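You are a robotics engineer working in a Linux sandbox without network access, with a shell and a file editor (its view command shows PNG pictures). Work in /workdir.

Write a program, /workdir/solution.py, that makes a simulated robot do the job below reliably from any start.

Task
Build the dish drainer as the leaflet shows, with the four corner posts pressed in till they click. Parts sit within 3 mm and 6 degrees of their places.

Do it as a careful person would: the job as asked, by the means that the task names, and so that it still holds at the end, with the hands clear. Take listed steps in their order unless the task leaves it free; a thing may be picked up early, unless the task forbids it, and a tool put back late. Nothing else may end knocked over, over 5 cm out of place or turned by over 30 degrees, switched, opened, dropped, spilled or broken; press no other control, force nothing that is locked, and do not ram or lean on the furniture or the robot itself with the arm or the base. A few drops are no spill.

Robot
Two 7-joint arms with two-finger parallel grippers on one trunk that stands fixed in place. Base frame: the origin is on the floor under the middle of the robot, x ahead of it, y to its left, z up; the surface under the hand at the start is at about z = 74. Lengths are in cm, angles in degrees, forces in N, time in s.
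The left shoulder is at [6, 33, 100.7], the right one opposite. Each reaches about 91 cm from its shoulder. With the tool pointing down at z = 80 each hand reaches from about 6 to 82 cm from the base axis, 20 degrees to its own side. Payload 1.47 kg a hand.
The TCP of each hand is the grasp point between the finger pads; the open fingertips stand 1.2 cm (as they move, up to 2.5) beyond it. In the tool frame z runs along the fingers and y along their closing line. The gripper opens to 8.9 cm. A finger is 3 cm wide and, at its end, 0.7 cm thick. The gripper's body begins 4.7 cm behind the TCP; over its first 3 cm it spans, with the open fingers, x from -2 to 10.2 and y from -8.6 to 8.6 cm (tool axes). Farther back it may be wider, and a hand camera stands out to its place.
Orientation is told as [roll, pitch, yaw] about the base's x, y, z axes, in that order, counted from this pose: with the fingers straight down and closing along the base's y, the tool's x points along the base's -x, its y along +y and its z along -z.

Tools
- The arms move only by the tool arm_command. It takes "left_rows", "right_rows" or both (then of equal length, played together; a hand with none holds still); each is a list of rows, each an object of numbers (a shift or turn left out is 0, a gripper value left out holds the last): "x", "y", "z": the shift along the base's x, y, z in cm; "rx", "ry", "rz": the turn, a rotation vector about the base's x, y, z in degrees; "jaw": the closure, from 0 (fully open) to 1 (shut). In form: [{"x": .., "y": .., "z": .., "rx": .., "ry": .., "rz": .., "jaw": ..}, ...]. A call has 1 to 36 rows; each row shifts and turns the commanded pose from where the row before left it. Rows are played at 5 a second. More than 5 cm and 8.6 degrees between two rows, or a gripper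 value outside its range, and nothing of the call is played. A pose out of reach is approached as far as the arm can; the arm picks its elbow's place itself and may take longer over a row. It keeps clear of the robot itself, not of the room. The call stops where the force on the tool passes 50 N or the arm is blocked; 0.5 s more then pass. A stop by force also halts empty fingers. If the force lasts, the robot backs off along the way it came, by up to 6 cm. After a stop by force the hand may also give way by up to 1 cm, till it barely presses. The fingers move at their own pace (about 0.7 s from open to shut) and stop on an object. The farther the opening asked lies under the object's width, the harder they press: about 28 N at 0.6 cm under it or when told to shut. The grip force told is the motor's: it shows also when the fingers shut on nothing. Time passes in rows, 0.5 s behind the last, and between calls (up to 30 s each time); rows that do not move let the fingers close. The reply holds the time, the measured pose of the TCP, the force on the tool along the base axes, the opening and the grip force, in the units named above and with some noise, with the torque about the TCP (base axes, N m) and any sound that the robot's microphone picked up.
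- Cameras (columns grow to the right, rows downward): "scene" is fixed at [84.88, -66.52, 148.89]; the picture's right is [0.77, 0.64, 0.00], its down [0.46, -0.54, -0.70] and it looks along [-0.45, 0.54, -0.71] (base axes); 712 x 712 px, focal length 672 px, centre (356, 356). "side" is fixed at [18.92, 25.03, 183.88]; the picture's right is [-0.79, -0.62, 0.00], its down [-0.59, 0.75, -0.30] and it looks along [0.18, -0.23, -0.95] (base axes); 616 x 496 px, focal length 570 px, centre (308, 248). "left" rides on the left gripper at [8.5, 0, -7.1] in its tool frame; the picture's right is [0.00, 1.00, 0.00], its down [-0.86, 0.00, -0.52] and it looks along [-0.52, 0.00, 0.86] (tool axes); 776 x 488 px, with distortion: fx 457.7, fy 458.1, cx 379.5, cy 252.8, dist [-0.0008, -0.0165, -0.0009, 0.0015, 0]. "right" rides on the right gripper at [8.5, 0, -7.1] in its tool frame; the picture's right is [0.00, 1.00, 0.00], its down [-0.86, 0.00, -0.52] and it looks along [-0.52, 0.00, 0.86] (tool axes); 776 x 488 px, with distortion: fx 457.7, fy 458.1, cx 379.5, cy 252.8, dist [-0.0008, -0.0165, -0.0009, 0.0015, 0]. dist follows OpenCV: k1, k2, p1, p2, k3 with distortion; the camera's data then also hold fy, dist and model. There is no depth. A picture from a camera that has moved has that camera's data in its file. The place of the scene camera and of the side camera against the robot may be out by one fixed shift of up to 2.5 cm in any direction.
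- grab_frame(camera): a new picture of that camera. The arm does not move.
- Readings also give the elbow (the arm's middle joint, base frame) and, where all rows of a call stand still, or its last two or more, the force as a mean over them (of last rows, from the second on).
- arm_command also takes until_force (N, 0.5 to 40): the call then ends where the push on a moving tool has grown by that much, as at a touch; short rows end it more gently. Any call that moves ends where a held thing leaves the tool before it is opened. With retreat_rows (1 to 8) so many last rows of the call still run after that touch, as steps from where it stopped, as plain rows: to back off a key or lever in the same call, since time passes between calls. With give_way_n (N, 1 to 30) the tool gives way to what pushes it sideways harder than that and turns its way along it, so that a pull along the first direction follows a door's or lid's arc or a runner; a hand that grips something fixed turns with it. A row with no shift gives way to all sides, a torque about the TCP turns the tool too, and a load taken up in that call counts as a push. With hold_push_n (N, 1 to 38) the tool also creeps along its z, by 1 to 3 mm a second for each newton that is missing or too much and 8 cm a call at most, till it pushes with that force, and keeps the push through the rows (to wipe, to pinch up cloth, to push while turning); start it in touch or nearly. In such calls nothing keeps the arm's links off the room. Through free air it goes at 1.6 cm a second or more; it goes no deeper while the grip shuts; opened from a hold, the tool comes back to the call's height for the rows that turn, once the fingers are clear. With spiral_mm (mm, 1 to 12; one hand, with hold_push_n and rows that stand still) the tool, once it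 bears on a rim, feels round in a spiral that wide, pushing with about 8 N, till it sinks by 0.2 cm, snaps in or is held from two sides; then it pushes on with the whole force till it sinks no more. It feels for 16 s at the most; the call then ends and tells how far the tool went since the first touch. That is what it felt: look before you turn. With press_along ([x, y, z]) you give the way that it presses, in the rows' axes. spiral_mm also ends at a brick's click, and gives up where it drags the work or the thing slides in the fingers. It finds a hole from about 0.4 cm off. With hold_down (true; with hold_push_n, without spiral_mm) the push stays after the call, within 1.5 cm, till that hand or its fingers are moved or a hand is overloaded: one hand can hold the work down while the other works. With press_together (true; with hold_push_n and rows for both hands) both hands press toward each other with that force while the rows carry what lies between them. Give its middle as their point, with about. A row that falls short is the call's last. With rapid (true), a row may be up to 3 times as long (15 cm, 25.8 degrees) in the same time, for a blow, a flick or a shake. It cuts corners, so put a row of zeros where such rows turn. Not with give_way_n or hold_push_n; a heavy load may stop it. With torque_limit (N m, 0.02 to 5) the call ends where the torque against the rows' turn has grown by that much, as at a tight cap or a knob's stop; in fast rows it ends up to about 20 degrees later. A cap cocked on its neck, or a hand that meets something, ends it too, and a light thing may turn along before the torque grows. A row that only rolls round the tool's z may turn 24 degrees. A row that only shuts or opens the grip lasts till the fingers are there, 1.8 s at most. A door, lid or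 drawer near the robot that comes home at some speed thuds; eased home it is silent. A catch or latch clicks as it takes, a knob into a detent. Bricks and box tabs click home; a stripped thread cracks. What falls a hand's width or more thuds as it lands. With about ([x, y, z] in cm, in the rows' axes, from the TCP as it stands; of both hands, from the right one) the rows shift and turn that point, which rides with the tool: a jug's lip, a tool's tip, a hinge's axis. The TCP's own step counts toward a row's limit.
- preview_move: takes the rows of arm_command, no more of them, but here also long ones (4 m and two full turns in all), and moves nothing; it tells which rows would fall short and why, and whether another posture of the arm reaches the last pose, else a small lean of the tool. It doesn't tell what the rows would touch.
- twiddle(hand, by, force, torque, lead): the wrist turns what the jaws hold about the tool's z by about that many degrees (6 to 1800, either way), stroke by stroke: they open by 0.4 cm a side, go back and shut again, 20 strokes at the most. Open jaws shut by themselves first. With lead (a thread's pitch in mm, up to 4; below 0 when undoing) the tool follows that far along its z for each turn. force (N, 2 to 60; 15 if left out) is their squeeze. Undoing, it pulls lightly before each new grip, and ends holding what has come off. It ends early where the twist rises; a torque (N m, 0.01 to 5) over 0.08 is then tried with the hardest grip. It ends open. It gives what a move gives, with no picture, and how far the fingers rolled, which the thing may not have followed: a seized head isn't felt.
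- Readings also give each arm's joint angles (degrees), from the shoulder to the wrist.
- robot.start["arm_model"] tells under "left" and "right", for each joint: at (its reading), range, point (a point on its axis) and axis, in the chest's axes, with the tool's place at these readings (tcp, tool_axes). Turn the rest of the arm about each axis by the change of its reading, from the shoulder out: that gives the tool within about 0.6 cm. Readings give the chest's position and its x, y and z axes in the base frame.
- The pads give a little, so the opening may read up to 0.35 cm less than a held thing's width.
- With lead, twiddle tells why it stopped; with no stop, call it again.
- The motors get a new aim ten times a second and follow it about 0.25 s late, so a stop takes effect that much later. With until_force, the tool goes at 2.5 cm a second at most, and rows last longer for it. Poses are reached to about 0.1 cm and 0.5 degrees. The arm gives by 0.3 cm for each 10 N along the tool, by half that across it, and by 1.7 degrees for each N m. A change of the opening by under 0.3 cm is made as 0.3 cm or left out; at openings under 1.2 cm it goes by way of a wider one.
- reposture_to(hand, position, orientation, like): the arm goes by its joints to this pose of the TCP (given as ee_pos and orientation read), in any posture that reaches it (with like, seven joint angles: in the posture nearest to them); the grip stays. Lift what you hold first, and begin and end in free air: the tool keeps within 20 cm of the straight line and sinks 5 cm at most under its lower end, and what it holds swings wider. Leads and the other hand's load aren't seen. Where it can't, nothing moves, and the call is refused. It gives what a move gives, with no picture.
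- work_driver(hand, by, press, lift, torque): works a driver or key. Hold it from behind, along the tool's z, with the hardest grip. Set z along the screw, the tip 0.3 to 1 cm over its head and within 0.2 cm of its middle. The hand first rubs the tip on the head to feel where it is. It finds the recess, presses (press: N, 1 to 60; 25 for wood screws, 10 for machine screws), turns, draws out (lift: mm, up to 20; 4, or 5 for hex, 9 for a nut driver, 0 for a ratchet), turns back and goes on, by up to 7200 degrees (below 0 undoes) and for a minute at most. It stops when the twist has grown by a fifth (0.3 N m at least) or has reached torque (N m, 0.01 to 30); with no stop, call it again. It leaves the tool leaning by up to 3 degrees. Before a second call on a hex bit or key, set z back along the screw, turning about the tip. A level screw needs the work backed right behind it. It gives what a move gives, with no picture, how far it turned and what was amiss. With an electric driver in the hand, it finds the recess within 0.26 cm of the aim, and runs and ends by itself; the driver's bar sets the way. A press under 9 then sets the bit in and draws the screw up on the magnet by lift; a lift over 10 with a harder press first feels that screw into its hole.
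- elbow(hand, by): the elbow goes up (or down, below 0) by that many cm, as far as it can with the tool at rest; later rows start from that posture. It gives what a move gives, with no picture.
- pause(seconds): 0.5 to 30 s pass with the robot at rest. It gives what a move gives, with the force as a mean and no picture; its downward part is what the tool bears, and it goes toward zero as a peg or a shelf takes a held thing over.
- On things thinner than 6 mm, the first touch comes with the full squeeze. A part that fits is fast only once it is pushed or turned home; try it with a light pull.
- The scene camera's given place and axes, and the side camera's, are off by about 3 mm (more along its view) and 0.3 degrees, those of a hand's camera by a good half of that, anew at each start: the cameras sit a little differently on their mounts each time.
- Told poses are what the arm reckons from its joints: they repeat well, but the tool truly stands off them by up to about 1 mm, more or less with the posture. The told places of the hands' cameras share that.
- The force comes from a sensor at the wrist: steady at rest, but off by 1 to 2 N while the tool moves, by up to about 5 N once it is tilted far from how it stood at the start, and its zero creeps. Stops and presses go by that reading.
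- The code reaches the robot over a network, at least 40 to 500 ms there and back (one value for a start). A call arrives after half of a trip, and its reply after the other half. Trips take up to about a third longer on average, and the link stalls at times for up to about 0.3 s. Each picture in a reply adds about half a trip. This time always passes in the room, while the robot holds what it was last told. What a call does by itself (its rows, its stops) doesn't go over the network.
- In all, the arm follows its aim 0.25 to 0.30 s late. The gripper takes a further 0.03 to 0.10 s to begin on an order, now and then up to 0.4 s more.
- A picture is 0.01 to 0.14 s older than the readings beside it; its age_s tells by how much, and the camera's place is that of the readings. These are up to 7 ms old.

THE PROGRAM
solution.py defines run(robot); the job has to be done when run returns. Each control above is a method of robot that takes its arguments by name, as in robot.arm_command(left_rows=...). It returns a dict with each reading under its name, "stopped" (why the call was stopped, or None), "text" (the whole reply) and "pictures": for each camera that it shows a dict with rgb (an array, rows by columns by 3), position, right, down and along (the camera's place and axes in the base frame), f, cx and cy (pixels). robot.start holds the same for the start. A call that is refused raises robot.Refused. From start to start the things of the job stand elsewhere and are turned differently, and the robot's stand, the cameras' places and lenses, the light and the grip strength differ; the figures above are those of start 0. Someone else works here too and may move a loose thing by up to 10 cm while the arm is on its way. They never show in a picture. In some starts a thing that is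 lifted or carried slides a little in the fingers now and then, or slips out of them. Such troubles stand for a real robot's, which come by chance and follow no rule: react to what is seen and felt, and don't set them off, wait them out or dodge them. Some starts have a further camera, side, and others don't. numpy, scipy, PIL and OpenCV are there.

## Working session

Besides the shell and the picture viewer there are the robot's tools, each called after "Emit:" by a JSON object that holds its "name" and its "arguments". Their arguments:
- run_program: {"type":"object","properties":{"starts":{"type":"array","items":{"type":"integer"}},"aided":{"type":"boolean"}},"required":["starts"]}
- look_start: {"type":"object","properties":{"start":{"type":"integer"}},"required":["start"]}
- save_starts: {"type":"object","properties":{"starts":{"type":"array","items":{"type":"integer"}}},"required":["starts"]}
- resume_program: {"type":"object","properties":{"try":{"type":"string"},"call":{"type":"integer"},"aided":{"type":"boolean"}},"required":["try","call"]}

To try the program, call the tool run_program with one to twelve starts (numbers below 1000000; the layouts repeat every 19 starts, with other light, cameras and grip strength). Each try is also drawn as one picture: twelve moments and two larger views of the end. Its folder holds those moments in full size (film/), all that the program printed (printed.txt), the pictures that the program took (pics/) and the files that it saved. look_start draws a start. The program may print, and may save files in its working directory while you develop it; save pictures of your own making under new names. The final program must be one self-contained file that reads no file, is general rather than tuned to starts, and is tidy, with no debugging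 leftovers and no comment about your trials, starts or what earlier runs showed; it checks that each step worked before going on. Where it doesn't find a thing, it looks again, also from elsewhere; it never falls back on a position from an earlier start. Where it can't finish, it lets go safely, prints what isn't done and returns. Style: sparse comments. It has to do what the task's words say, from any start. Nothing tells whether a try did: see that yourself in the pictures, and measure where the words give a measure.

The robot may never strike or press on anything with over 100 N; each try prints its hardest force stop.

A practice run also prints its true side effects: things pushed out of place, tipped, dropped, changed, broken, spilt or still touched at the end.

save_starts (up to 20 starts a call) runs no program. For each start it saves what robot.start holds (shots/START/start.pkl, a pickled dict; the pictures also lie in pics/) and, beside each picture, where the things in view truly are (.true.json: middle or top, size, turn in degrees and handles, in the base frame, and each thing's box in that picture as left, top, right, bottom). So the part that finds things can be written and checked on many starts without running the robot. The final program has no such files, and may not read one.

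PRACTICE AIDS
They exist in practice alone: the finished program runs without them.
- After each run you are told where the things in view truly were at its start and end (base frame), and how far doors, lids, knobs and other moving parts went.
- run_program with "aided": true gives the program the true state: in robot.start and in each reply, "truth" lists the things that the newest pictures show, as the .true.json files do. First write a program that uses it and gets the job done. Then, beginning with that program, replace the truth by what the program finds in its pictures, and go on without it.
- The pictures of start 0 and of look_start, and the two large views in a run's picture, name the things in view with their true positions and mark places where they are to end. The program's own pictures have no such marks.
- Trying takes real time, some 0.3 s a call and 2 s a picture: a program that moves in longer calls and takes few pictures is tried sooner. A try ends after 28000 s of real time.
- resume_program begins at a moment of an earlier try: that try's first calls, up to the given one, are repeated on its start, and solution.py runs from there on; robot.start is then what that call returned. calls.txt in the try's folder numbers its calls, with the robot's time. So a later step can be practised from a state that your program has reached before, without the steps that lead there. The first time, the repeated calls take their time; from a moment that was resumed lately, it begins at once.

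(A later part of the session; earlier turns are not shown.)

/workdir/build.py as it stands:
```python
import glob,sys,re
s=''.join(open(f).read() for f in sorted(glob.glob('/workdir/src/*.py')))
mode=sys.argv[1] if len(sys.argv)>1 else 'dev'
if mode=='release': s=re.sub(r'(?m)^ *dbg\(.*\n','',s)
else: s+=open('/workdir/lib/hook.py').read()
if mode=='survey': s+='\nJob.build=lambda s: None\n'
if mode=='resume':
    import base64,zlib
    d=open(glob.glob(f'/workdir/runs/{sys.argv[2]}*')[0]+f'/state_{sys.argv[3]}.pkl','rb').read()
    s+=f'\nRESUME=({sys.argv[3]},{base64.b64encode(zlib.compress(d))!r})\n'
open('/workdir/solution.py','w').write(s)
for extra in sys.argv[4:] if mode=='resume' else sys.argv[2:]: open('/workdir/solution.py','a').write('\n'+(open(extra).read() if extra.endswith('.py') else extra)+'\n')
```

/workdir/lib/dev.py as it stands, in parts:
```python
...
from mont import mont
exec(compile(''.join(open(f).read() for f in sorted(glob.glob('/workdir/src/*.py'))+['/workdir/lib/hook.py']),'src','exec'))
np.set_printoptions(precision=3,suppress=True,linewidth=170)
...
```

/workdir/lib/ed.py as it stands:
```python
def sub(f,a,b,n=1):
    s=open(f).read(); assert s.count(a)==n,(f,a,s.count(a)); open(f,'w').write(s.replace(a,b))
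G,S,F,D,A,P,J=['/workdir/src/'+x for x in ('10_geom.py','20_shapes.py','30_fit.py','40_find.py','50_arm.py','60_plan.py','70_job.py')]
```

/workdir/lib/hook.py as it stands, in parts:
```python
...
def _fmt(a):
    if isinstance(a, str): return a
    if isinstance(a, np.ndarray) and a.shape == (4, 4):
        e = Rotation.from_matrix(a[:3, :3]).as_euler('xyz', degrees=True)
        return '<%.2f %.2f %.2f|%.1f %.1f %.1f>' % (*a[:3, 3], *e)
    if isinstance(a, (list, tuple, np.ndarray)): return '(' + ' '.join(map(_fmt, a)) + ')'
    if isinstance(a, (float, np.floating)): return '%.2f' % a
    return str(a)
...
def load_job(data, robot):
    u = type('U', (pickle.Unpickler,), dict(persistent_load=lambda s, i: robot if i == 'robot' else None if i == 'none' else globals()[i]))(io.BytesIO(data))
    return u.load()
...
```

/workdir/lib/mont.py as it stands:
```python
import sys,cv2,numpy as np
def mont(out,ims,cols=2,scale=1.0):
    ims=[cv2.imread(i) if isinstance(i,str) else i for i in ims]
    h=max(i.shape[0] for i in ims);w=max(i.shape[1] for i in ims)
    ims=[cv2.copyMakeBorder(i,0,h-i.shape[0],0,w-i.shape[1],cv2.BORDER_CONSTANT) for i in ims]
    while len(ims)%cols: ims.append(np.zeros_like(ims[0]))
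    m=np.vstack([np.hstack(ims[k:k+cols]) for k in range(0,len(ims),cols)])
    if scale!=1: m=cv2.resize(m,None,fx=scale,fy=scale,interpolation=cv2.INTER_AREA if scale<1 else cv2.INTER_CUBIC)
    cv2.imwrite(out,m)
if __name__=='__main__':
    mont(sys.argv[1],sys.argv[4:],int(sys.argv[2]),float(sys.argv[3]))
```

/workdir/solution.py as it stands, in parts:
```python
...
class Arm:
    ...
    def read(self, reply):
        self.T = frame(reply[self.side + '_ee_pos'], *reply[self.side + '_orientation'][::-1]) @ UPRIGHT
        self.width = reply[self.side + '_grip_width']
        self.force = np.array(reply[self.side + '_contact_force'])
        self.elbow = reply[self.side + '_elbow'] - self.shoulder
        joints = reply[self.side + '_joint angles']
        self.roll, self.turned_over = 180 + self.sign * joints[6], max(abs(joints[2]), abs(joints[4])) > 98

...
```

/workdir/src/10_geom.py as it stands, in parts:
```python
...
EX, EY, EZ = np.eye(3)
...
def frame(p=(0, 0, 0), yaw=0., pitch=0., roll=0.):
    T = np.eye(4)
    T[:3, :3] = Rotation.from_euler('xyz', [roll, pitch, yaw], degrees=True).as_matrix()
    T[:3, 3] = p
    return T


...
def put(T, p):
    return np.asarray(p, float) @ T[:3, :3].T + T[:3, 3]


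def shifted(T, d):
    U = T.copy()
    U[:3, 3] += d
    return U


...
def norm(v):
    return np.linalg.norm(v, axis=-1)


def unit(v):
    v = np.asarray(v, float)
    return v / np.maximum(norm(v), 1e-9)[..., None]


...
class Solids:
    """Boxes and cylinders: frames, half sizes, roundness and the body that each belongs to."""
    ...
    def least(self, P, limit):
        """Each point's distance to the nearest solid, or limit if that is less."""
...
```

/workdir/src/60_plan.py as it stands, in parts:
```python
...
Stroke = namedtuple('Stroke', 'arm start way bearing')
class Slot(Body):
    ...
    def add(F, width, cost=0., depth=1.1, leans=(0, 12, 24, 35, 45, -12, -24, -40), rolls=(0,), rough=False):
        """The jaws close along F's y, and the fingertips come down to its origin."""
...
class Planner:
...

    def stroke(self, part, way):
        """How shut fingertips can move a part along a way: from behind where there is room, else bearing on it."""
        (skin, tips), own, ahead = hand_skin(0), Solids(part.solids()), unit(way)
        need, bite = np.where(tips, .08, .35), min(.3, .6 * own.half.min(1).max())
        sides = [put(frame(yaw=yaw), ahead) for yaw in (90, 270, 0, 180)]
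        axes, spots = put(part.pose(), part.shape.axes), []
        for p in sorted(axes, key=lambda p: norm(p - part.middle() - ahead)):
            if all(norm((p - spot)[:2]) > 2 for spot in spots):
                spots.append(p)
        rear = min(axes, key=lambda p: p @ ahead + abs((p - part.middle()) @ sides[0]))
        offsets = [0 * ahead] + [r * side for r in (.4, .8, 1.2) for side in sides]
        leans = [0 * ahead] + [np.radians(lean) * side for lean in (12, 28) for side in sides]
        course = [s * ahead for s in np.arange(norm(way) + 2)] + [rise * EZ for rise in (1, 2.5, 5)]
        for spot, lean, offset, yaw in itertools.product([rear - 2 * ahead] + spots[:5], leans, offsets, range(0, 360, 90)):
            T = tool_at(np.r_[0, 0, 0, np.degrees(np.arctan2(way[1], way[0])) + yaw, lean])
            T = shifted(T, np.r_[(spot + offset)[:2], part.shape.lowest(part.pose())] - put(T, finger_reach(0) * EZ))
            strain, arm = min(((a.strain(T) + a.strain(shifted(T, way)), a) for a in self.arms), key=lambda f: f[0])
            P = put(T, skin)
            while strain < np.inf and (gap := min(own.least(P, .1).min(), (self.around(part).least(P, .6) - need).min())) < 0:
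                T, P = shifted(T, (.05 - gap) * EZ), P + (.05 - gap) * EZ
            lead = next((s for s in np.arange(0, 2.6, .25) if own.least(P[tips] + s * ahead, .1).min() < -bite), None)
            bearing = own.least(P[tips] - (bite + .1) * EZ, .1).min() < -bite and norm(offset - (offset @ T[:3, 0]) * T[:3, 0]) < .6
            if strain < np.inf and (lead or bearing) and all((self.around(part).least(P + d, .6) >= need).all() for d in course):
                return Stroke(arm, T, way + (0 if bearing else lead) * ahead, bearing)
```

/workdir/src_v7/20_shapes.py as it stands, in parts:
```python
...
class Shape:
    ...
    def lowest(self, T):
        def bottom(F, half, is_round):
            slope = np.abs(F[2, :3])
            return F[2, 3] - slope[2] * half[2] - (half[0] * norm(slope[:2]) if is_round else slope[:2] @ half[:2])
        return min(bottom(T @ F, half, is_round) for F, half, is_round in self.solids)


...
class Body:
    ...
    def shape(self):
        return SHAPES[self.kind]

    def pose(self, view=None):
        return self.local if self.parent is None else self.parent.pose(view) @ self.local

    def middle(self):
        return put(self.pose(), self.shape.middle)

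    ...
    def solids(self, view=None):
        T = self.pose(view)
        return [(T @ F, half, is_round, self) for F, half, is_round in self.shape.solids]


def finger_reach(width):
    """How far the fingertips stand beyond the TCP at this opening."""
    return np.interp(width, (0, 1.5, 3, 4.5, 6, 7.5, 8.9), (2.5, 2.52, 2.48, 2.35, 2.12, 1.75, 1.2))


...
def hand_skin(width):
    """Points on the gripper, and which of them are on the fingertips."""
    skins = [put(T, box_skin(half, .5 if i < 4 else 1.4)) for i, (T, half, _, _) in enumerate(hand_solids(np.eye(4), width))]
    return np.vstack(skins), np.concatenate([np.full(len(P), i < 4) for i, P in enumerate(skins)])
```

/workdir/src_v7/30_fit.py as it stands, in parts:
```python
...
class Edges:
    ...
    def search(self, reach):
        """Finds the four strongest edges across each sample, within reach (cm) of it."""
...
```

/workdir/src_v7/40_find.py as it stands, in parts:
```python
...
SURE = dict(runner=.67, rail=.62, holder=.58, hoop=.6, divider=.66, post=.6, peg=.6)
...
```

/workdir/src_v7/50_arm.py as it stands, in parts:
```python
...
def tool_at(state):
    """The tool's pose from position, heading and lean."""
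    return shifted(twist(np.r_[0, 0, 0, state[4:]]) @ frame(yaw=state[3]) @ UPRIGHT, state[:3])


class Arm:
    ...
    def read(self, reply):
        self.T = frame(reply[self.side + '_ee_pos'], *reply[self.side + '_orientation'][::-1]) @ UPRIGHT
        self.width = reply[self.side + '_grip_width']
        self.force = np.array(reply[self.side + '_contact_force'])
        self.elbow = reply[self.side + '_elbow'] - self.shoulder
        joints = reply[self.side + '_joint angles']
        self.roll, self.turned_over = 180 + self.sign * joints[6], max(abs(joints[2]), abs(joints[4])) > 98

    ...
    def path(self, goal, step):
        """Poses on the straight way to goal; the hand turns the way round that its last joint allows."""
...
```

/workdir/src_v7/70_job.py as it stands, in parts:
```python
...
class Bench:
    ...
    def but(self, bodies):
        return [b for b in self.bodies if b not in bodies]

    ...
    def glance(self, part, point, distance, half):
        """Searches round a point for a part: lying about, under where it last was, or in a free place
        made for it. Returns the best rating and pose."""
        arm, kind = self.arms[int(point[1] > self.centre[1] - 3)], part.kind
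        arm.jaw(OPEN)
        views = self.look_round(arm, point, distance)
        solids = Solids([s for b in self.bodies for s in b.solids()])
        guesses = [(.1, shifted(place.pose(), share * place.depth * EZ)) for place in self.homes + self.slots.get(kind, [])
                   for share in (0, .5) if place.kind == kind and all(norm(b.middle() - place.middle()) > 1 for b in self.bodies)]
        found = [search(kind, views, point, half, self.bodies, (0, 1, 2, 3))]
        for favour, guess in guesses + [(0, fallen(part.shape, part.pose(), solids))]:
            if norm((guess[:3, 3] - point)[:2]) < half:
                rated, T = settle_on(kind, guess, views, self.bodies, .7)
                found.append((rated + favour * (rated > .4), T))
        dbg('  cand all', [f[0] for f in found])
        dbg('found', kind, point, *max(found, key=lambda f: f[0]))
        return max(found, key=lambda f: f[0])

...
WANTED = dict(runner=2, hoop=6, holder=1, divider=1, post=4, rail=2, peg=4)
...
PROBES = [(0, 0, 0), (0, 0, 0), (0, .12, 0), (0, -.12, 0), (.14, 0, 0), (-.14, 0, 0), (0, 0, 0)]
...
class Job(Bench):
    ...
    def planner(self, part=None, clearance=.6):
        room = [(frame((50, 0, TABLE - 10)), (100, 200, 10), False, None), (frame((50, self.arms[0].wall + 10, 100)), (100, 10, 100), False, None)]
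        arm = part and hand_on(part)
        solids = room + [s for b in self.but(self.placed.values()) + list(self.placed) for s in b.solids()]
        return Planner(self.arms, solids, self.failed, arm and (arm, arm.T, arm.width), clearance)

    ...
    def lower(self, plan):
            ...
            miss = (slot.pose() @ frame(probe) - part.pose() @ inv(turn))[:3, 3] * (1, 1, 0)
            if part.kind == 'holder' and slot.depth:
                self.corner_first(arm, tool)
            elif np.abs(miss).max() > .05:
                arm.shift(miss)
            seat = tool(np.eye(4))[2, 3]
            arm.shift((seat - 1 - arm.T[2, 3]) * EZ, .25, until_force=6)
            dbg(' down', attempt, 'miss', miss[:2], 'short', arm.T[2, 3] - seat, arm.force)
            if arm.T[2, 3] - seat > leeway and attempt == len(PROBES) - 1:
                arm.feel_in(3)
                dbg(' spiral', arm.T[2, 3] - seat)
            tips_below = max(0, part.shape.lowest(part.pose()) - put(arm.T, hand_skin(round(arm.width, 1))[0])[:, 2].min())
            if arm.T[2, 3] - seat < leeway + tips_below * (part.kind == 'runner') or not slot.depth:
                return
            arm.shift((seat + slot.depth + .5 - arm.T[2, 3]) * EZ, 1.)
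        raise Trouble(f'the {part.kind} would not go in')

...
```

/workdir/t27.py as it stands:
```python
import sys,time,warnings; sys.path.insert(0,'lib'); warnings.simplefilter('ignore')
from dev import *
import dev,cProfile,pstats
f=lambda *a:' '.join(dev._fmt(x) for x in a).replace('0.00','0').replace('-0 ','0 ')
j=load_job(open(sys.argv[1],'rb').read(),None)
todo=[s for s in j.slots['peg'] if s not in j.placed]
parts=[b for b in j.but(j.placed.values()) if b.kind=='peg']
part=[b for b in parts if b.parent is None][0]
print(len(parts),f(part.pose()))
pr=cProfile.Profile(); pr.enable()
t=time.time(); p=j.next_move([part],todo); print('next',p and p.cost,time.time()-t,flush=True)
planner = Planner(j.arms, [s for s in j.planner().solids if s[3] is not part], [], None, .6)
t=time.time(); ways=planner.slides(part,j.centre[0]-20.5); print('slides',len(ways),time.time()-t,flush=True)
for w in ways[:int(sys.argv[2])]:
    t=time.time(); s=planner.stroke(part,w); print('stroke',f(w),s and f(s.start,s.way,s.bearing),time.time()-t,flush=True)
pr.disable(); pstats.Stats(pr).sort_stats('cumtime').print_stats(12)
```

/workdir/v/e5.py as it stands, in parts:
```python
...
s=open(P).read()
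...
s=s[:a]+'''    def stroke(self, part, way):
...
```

View /workdir/v/a.png

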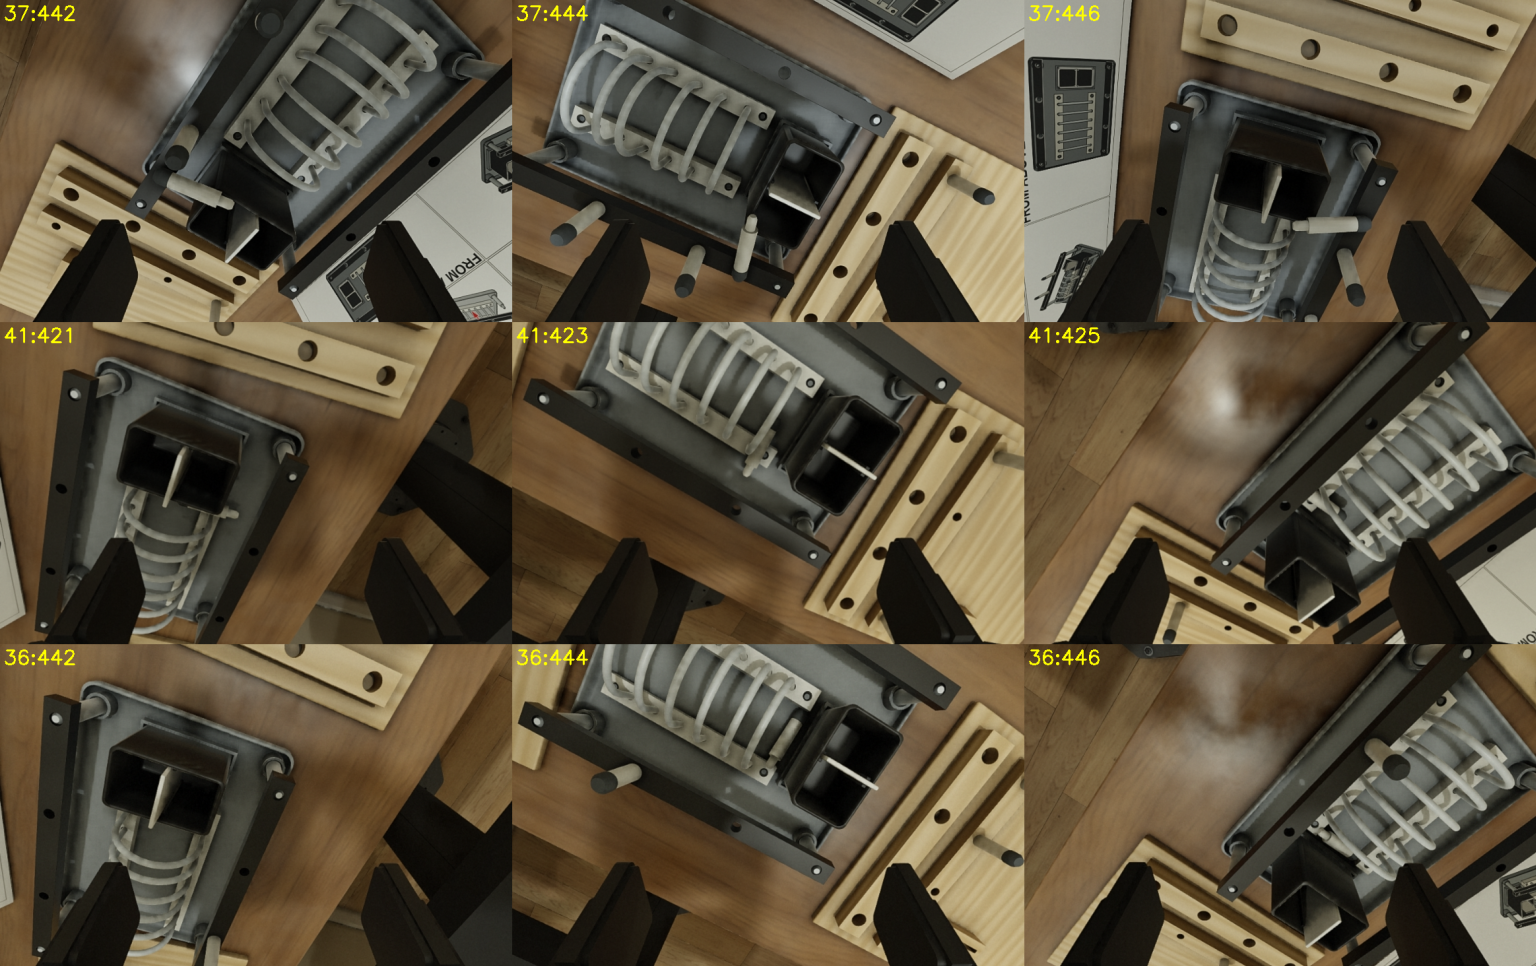

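```bash
cd /workdir && python - <<'EOF'
import sys; sys.path.insert(0,'lib')
from ed import *
sub(J,"""        found = [search(kind, views, point, half, self.bodies, (0, 1, 2, 3))]
""","""        found = [search(kind, views, point, half, self.bodies, (0, 1, 2, 3))]
        if found[0][0] < SURE[kind] and norm(point - self.centre) < half:
            found.append(search(kind, views, self.centre, 18, self.bodies, (7, 8, 9)))
""")
sub(J,"""Searches round a point for a part: lying about, under where it last was, or in a free place
        made for it. Returns the best rating and pose.""","""Searches round a point for a part: lying about, on top of the drainer, under where it last was,
        or in a free place made for it. Returns the best rating and pose.""")
EOF
python build.py dev; (OUT=v/b.png timeout 550 python t20.py 030_start137 030_start141 030_start136 > v/p1.txt 2>&1 &); timeout 550 python t20.py 030_start131 030_start138 030_start134; sleep 20; cat v/p1.txt
```

```text
31 0 peg [ 48.12 -21.99  88.95] was  0.75 <48.11 -21.98 74.37|-0.0 -0.0 -5.1> now 0.75 <48.11 -21.98 74.37|-0.0 -0.0 -5.1> 10s
38 0 peg [ 54.72 -18.    82.88] was  0.74 <54.51 -16.96 75.37|-1.4 76.3 112.7> now 0.74 <54.51 -16.96 75.36|3.5 76.2 117.7> 7s
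34 0 peg [ 51.94 -24.68  81.46] was  0.74 <51.29 -29.07 77.20|-52.5 88.2 42.6> now 0.74 <51.29 -29.07 77.20|-55.7 88.0 39.4> 6s
37 0 peg [61.81 -7.14 90.8 ] was  0.31 <70.80 4.41 81.29|0.2 -13.0 -90.7> now 0.76 <60.19 -6.86 84.08|-176.5 83.3 15.9> 10s
41 0 peg [58.12 -1.65 89.08] was  0.32 <55.42 7.32 76.81|-1.2 83.3 89.2> now 0.45 <55.46 0.69 76.24|4.5 79.3 -87.9> 9s
36 0 peg [49.22 -7.89 88.69] was  0.60 <53.81 -5.95 76.85|-175.6 77.0 -178.1> now 0.57 <53.75 -5.94 76.57|2.7 83.6 1.4> 8s
```

```bash
cd /workdir && python - <<'EOF'
import sys; sys.path.insert(0,'lib')
from ed import *
sub(J,"""            if arm.T[2, 3] - seat > leeway and attempt == len(PROBES) - 1:""","""            if leeway < arm.T[2, 3] - seat < slot.depth + .5 and attempt == len(PROBES) - 1:""")
EOF
python build.py dev; grep -h -B1 " spiral" runs/0[123]*/log.txt | grep down | cut -c1-70 | head -20; (timeout 570 python t27.py runs/030_start136/state_541.pkl 12 2>&1 | cut -c1-150 | grep -v '^$' | head -16 > v/p1.txt &) ; timeout 560 python t27.py runs/030_start130/state_613.pkl 12 2>&1 | cut -c1-150 | grep -v '^$' | head -16; sleep 5; cat v/p1.txt
```

```text
178  down 0 miss (0.01 0.02) short 1.06 (-0.40 0.30 0.30) True ()
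246  down 0 miss (-0.03 0.05) short 1.52 (-0.70 -0.30 1.10) True ()
175  down 0 miss (-0.01 -0.04) short 1.10 (-0.10 -0.60 1.20) True ()
227  down 0 miss (-0.01 0.10) short 1.48 (0.00 -0.60 -0.20) True ()
295  down 0 miss (0.05 -0.02) short 1.20 (-0.70 -1.30 0.10) True ()
312  down 0 miss (0.05 0.17) short 1.25 (-0.80 -1.60 -0.20) True ()
176  down 0 miss (0.03 -0.20) short 1.04 (0.10 -0.30 0.50) True ()
177  down 0 miss (-0.00 0.12) short 1.02 (0.20 -0.50 -0.50) True ()
194  down 3 miss (-0.11 0.11) short 1.54 (0.30 -0.60 0.80) True ()
79  down 0 miss (0.02 0.05) short 1.32 (-0.90 -0.80 0.10) True
142  down 0 miss (0.01 -0.00) short 1.77 (0.00 0.10 0.10) True
343  down 0 miss (0.05 0.10) short 1.20 (-0.20 0.20 0.10) True
378  down 0 miss (0.06 0.07) short 1.13 (-0.40 0.00 0.30) True
356  down 0 miss (-0.54 0.20) short 0.73 (2.70 -0.80 -0.10) True
396  down 0 miss (0.06 -0.00) short 1.14 (0.10 -0.70 0.00) True
125  down 0 miss (-0.07 -0.03) short 0.69 (-0.30 -0.50 0.90) True
132  down 1 miss (-0.04 0.04) short 0.73 (0.60 -0.60 1.00) True
140  down 2 miss (-0.07 0.04) short 0.74 (-0.10 -0.30 1.20) True
148  down 3 miss (-0.06 0.05) short 0.71 (0.00 -0.10 1.40) True
305  down 0 miss (0.04 -0.03) short 1.21 (-0.70 -0.50 -0.60) True
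1 <50.60 -16.72 74.37|-0.0 0.0 -22.4>
next None 11.269871950149536
slides 12 19.883035898208618
stroke (0.99 0.13 0) None 17.711955785751343
stroke (0.92 -0.38 0) None 22.85869336128235
stroke (0.79 0.61 0) None 23.61366319656372
stroke (0.61 -0.79 0) <49.03 -14.29 82.53|-180.0 0.0 127.6> (1.37 -1.78 0) False 0.027562618255615234
stroke (1.52 3.70 0) None 17.85945463180542
stroke (0.27 -1.98 0) <49.87 -13.09 82.58|-180.0 0.0 97.6> (0.53 -3.96 0) False 0.7274777889251709
stroke (-0.13 0.99 0) <50.54 -16.31 83.12|180.0 0.0 -82.4> (-0.13 0.99 0) True 7.743919372558594
stroke (-0.38 -0.92 0) None 22.359284162521362
stroke (-0.61 0.79 0) None 13.136497974395752
stroke (-0.79 -0.61 0) None 13.560811281204224
stroke (-0.92 0.38 0) None 14.853409051895142
stroke (-0.99 -0.13 0) None 15.555421113967896
         32176319 function calls (32103853 primitive calls) in 201.162 seconds
```

```bash
cd /workdir && cat v/p1.txt | head -14; python build.py release && python - <<'EOF'
import ast,re,collections
src=open('/workdir/solution.py').read(); t=ast.parse(src)
print(len(src.split('\n')),'lines; longest',max(map(len,src.split('\n'))), 'dbg' in src, 'traceback' in src)
names=collections.Counter(re.findall(r'[A-Za-z_]\w*',src))
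for n in ast.walk(t):
    if isinstance(n,(ast.FunctionDef,ast.ClassDef)) and names[n.name]<2 and not n.name.startswith('__'): print('unused def',n.name)
    if isinstance(n,(ast.Import,ast.ImportFrom)):
        for a in n.names:
            if names[a.asname or a.name]<2: print('unused import',a.name)
    if isinstance(n,ast.FunctionDef):
        st={x.id for x in ast.walk(n) if isinstance(x,ast.Name) and isinstance(x.ctx,ast.Store)}
        ld={x.id for x in ast.walk(n) if isinstance(x,ast.Name) and isinstance(x.ctx,ast.Load)}
        if st-ld-{'_'}: print('unused var',n.name,st-ld-{'_'})
        ar={a.arg for a in n.args.args}-ld-{'self'}
        if ar: print('unused arg',n.name,ar)
for n in t.body:
    if isinstance(n,ast.Assign):
        for x in ast.walk(n):
            if isinstance(x,ast.Name) and isinstance(x.ctx,ast.Store) and names[x.id]<2: print('unused const',x.id)
attrs=collections.Counter((x.attr,type(x.ctx).__name__) for x in ast.walk(t) if isinstance(x,ast.Attribute))
print('unread attrs',[a for a,c in attrs if c=='Store' and (a,'Load') not in attrs])
EOF
grep -n "#" solution.py | cut -c1-150
```

```text
1835 lines; longest 147 False False
unread attrs ['force']
19:# ---------------------------------------------------------------- frames
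138:# ---------------------------------------------------------------- the parts
394:# ---------------------------------------------------------------- pictures and edge fitting
551:# ---------------------------------------------------------------- searching the table
554:# Pitch and roll in which a part can lie.
557:# Whether a thing is lighter or darker than wood.
559:# The rating from which a match is trusted.
742:# ---------------------------------------------------------------- the arms
746:# The wrist's least and greatest distance from the shoulder.
911:# ---------------------------------------------------------------- choosing grips
913:# A grasp holds the tool's pose on the part. The tool may come to it rocked sideways, so that the part
914:# turns as the jaws shut. A rough grasp only serves to pass the part on or set it down anew; for a
915:# shallow one the fingertips have to go right down to where the part lies.
1141:# ---------------------------------------------------------------- moving about and finding things
1143:# What stands ready on each board, and how deep it sits there.
1357:# ---------------------------------------------------------------- the job
1361:# Where to try, against a slot's middle, when a part does not go in at once.
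1363:# How far above its seat a part may seem to stop and yet be in; these two can only catch much higher up.
```

```bash
cd /workdir && python - <<'EOF'
import sys; sys.path.insert(0,'lib')
from ed import *
sub(A,"""        self.force = np.array(reply[self.side + '_contact_force'])
""","")
open('lib/hook.py','a').write('''
_read = Arm.read
def read(s, reply):
    _read(s, reply); s.force = np.array(reply[s.side + '_contact_force'])
Arm.read = read
''')
EOF
sleep 100; cat v/p1.txt; pgrep -af t27; sed -n '30,83p' src/10_geom.py; sed -n 1,75p src/20_shapes.py
```

```text
11183 timeout 570 python t27.py runs/030_start136/state_541.pkl 12
    T[:3, :3] = Rotation.from_rotvec(v[3:]).as_matrix()
    T[:3, 3] = v[:3]
    return T


def untwist(T):
    return np.r_[T[:3, 3], Rotation.from_matrix(T[:3, :3]).as_rotvec()]


def put(T, p):
    return np.asarray(p, float) @ T[:3, :3].T + T[:3, 3]


def shifted(T, d):
    U = T.copy()
    U[:3, 3] += d
    return U


def turned(T, R, point):
    """T turned by R about a point, both given in the frame that T stands in."""
    return frame(point) @ R @ frame(np.negative(point)) @ T


def norm(v):
    return np.linalg.norm(v, axis=-1)


def unit(v):
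    v = np.asarray(v, float)
    return v / np.maximum(norm(v), 1e-9)[..., None]


def yaw_of(T):
    return np.degrees(np.arctan2(T[1, 0], T[0, 0]))


def angle(a, b):
    return np.degrees(np.arccos(np.clip(unit(a) @ unit(b), -1, 1)))


def wrap(a):
    return (a + 180.) % 360. - 180.


def along(a, b):
    """A frame midway between a and b whose z runs from a to b."""
    z = unit(np.subtract(b, a))
    x = unit(np.cross(EY if abs(z[1]) < .9 else EX, z))
    T = np.eye(4)
    T[:3] = np.c_[x, np.cross(z, x), z, np.add(a, b) / 2]
    return T




# ---------------------------------------------------------------- the parts

class Shape:
    """Edge samples and solids of a part; its origin is the middle of its underside and z is up.
    A sample is a point and a tangent. It may tell the way to its brighter side; on a rounded
    outline it has a signed radius and may tell which way that outline faces."""

    def __init__(self):
        self.rows, self.solids = [], []

    def edge(self, P, tangent, bright=0., radius=0., facing=0.):
        n = np.ones((len(P), 3))
        self.rows.append(np.c_[P, n * unit(tangent), n * bright, n * facing, n[:, 0] * radius])

    def line(self, a, b, step=.4, **marks):
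        n = max(2, round(norm(np.subtract(b, a)) / step))
        self.edge(a + np.outer((np.arange(n) + .5) / n, np.subtract(b, a)), np.subtract(b, a), **marks)

    def circle(self, x, y, z, r, bright=0, n=16):
        a = (np.arange(n) + .5) * 2 * np.pi / n
        out = np.c_[np.cos(a), np.sin(a), 0 * a]
        self.edge((x, y, z) + r * out, np.cross(EZ, out), bright * out)

    def outline(self, x, y, z, hx, hy, corner=0., bright=0, step=.4):
        a, b, q = hx - corner, hy - corner, np.radians([15, 45, 75])
        for s, t in SIGNS:
            self.line((x + s * hx, y, z), (x + s * hx, y + t * b, z), step, bright=bright * s * EX)
            self.line((x, y + t * hy, z), (x + s * a, y + t * hy, z), step, bright=bright * t * EY)
            if corner:
                out = np.c_[s * np.cos(q), t * np.sin(q), 0 * q]
                self.edge((x + s * a, y + t * b, z) + corner * out, np.cross(EZ, out), bright * out)

    def box(self, x, y, z0, z1, hx, hy, is_round=False):
        self.solids.append((frame((x, y, (z0 + z1) / 2)), (hx, hy, (z1 - z0) / 2), is_round))

    def walls(self, x, z0, z1, hx, hy, thick):
        for s in (-1, 1):
            self.box(x + s * (hx - thick / 2), 0, z0, z1, thick / 2, hy)
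            self.box(x, s * (hy - thick / 2), z0, z1, hx, thick / 2)

    def block(self, x, y, z0, z1, hx, hy, foot=True, step=.4):
        self.box(x, y, z0, z1, hx, hy)
        for z in (z1, z0)[:1 + foot]:
            self.outline(x, y, z, hx, hy, step=step)
        for s, t in SIGNS:
            self.line((x + s * hx, y + t * hy, z0), (x + s * hx, y + t * hy, z1), step)

    def bevel(self, a, b, r, facing, step=.4):
        for s in (-r, r):
            self.line(a, b, step, radius=s, facing=unit(facing))

    def rod(self, a, b, r, step=.25):
        self.solids.append((along(a, b), (r, r, norm(np.subtract(b, a)) / 2), True))
        self.bevel(a, b, r, (0, 0, 0), step)

    def done(self):
        E = np.vstack(self.rows)
        self.P, self.tangent, self.bright, self.facing, self.radius = E[:, :3], E[:, 3:6], E[:, 6:9], E[:, 9:12], E[:, 12]
        self.skin = np.vstack([put(F, box_skin(np.multiply(half, (.85, .85, 1) if is_round else 1), .7))
                               for F, half, is_round in self.solids])
        self.core = np.vstack([put(F, box_skin(np.multiply(half, .4), .7)) for F, half, _ in self.solids])
        self.axes = np.vstack([put(F, box_skin(np.where(half == np.max(half), half, .01), .7)) for F, half, _ in self.solids])
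        self.middle = (self.skin.min(0) + self.skin.max(0)) / 2
        return self

    def lowest(self, T):
        def bottom(F, half, is_round):
            slope = np.abs(F[2, :3])
            return F[2, 3] - slope[2] * half[2] - (half[0] * norm(slope[:2]) if is_round else slope[:2] @ half[:2])
        return min(bottom(T @ F, half, is_round) for F, half, is_round in self.solids)


def box_skin(half, step):
```

```bash
cd /workdir && pkill -f t27.py; python - <<'EOF'
import sys; sys.path.insert(0,'lib')
from ed import *
s=open(P).read()
a=s.index("    def stroke(self, part, way):")
s=s[:a]+'''    def stroke(self, part, way):
        """How shut fingertips can move a part along a way: from behind where there is room, else bearing on it."""
        (skin, tips), own, around, ahead = hand_skin(0), Solids(part.solids()), self.around(part), unit(way)
        need, bite = np.where(tips, .08, .35), min(.3, .6 * own.half.min(1).max())
        low, top = part.shape.lowest(part.pose()), put(part.pose(), part.shape.skin)[:, 2].max()
        sides = [put(frame(yaw=yaw), ahead) for yaw in (90, 270, 0, 180)]
        axes, spots = put(part.pose(), part.shape.axes), []
        for p in sorted(axes, key=lambda p: norm(p - part.middle() - ahead)):
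            if all(norm((p - spot)[:2]) > 2 for spot in spots):
                spots.append(p)
        rear = min(axes, key=lambda p: p @ ahead + abs((p - part.middle()) @ sides[0]))
        offsets = [0 * ahead] + [r * side for r in (.4, .8, 1.2) for side in sides]
        leans = [0 * ahead] + [np.radians(lean) * side for lean in (12, 28) for side in sides]
        course = [s * ahead for s in np.arange(norm(way) + 2)] + [rise * EZ for rise in (1, 2.5, 5)]
        for spot, lean, offset, yaw in itertools.product([rear - 2 * ahead] + spots[:5], leans, offsets, range(0, 360, 90)):
            T = tool_at(np.r_[0, 0, 0, np.degrees(np.arctan2(way[1], way[0])) + yaw, lean])
            T = shifted(T, np.r_[(spot + offset)[:2], low] - put(T, finger_reach(0) * EZ))
            P = put(T, skin)
            if (around.least(P + (top + .3 - P[:, 2].min()) * EZ, .6) < need).any():
                continue
            while (gap := min(own.least(P, .1).min(), (around.least(P, .6) - need).min())) < 0:
                T, P = shifted(T, (.05 - gap) * EZ), P + (.05 - gap) * EZ
            lead = next((s for s in np.arange(0, 2.6, .25) if own.least(P[tips] + s * ahead, .1).min() < -bite), None)
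            bearing = own.least(P[tips] - (bite + .1) * EZ, .1).min() < -bite and norm(offset - (offset @ T[:3, 0]) * T[:3, 0]) < .6
            if (lead or bearing) and all((around.least(P + d, .6) >= need).all() for d in course):
                strain, arm = min(((a.strain(T) + a.strain(shifted(T, way)), a) for a in self.arms), key=lambda f: f[0])
                if strain < np.inf:
                    return Stroke(arm, T, way + (0 if bearing else lead) * ahead, bearing)
'''
open(P,'w').write(s)
EOF
python build.py dev; sed -i 's/pr.enable()/0/; s/^pr.disable.*//' t27.py; (timeout 500 python t27.py runs/030_start136/state_541.pkl 12 > v/p1.txt 2>&1 &) ; timeout 500 python t27.py runs/030_start130/state_613.pkl 12 2>&1 | cut -c1-150 ; sleep 5; cat v/p1.txt; cat t24.py | head -20
```

```text
1 <50.60 -16.72 74.37|-0.0 0.0 -22.4>
next None 6.8979246616363525
slides 12 15.248525381088257
stroke (0.99 0.13 0) None 1.8381967544555664
stroke (0.92 -0.38 0) None 1.7558259963989258
stroke (0.79 0.61 0) None 1.694875955581665
stroke (0.61 -0.79 0) <49.03 -14.29 82.53|-180.0 0.0 127.6> (1.37 -1.78 0) False 0.03903365135192871
stroke (1.52 3.70 0) None 0.8933699131011963
stroke (0.27 -1.98 0) <49.87 -13.09 82.58|-180.0 0.0 97.6> (0.53 -3.96 0) False 0.4525151252746582
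stroke (-0.13 0.99 0) <50.54 -16.31 83.12|180.0 0.0 -82.4> (-0.13 0.99 0) True 0.7419106960296631
stroke (-0.38 -0.92 0) None 1.3192932605743408
stroke (-0.61 0.79 0) None 1.0868620872497559
stroke (-0.79 -0.61 0) None 0.951730489730835
stroke (-0.92 0.38 0) None 0.8460216522216797
stroke (-0.99 -0.13 0) None 1.5184309482574463
1 <53.84 -5.93 76.84|-177.1 75.8 -180.0>
next None 2.9457547664642334
slides 9 5.290757417678833
stroke (-0.45 0.89 0) None 3.135139226913452
stroke (0.10 2.00 0) None 3.3589160442352295
stroke (-1.68 1.09 0) None 3.47990345954895
stroke (0.54 0.84 0) None 3.817542791366577
stroke (-1.00 0.05 0) None 3.011105537414551
stroke (-0.89 -0.45 0) None 3.069101333618164
stroke (-0.54 -0.84 0) None 3.4807004928588867
stroke (0.45 -0.89 0) None 2.7151525020599365
stroke (-0.05 -1.00 0) None 3.0399351119995117
# push plans for the last saved state of a run: t24.py RUN...
import sys,time,warnings; sys.path.insert(0,'lib'); warnings.simplefilter('ignore')
from dev import *
import dev
f=lambda *a:' '.join(dev._fmt(x) for x in a).replace('0.00','0').replace('-0 ','0 ')
for run in sys.argv[1:]:
    d=glob.glob(f'runs/{run}*')[0]; st=max(int(f.split('_')[-1][:-4]) for f in glob.glob(d+'/state_*.pkl'))
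    j=load_job(open(f'{d}/state_{st}.pkl','rb').read(),None); j.failed=[]
    kind=list(j.slots)[-1]; todo=[s for s in j.slots[kind] if s not in j.placed]
    part=[b for b in j.but(j.placed.values()) if b.kind==kind and b.parent is None][0]; t=time.time()
    pl=Planner(j.arms,[s for s in j.planner().solids if s[3] is not part],[],None,.6)
    ways=pl.slides(part,j.centre[0]-20.5); t1=time.time()-t
    print(run,kind,f(part.middle()-j.centre,part.pose()),len(ways),'ways %.0fs'%t1,flush=True)
    for i,w in enumerate(ways):
        r=pl.stroke(part,w)
        if r:
            part.local=shifted(part.local,w); t2=time.time()-t; p=j.next_move([part],todo)
            print('   ',i,f(w),r[0].side,f(r[1],r[2],r[3]),'%.0fs'%t2,'then',p and (p.arm.side,round(p.cost,1)),flush=True); break
```

```bash
cd /workdir && cat > t28.py <<'EOF'
import sys,time,warnings; sys.path.insert(0,'lib'); warnings.simplefilter('ignore')
from dev import *
import dev
f=lambda *a:' '.join(dev._fmt(x) for x in a).replace('0.00','0').replace('-0 ','0 ')
n=0; seen=set()
for st in sorted(glob.glob('runs/0[123][0-9]_*/state_*.pkl')):
    if st<'runs/018': continue
    try: j=load_job(open(st,'rb').read(),None)
    except Exception as e: continue
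    for b in j.but(j.placed.values()):
        if b.parent is None and b.kind in WANTED:
            key=(st.split('/')[1],b.kind,tuple(b.middle().round(1)))
            if key in seen: continue
            seen.add(key); n+=1
            if j.planner(b).trapped(b): print(st[5:],b.kind,f(b.middle()-j.centre,b.pose()))
print(n)
EOF
timeout 570 python t28.py
```

```text
020_start64/state_505.pkl rail (5.89 -5.17 3.17) <62.36 2.12 77.16|89.0 -3.5 177.3>
030_start138/state_557.pkl peg (8.37 -15.41 2.14) <54.51 -16.96 75.37|-1.4 76.3 112.7>
295
```

```bash
cd /workdir && rm -rf src_v7 && cp -r src src_v7 && python build.py release && python -c "import ast;ast.parse(open('solution.py').read())" && cp solution.py v/release_031.py && grep -c dbg solution.py
```

```text
0
```

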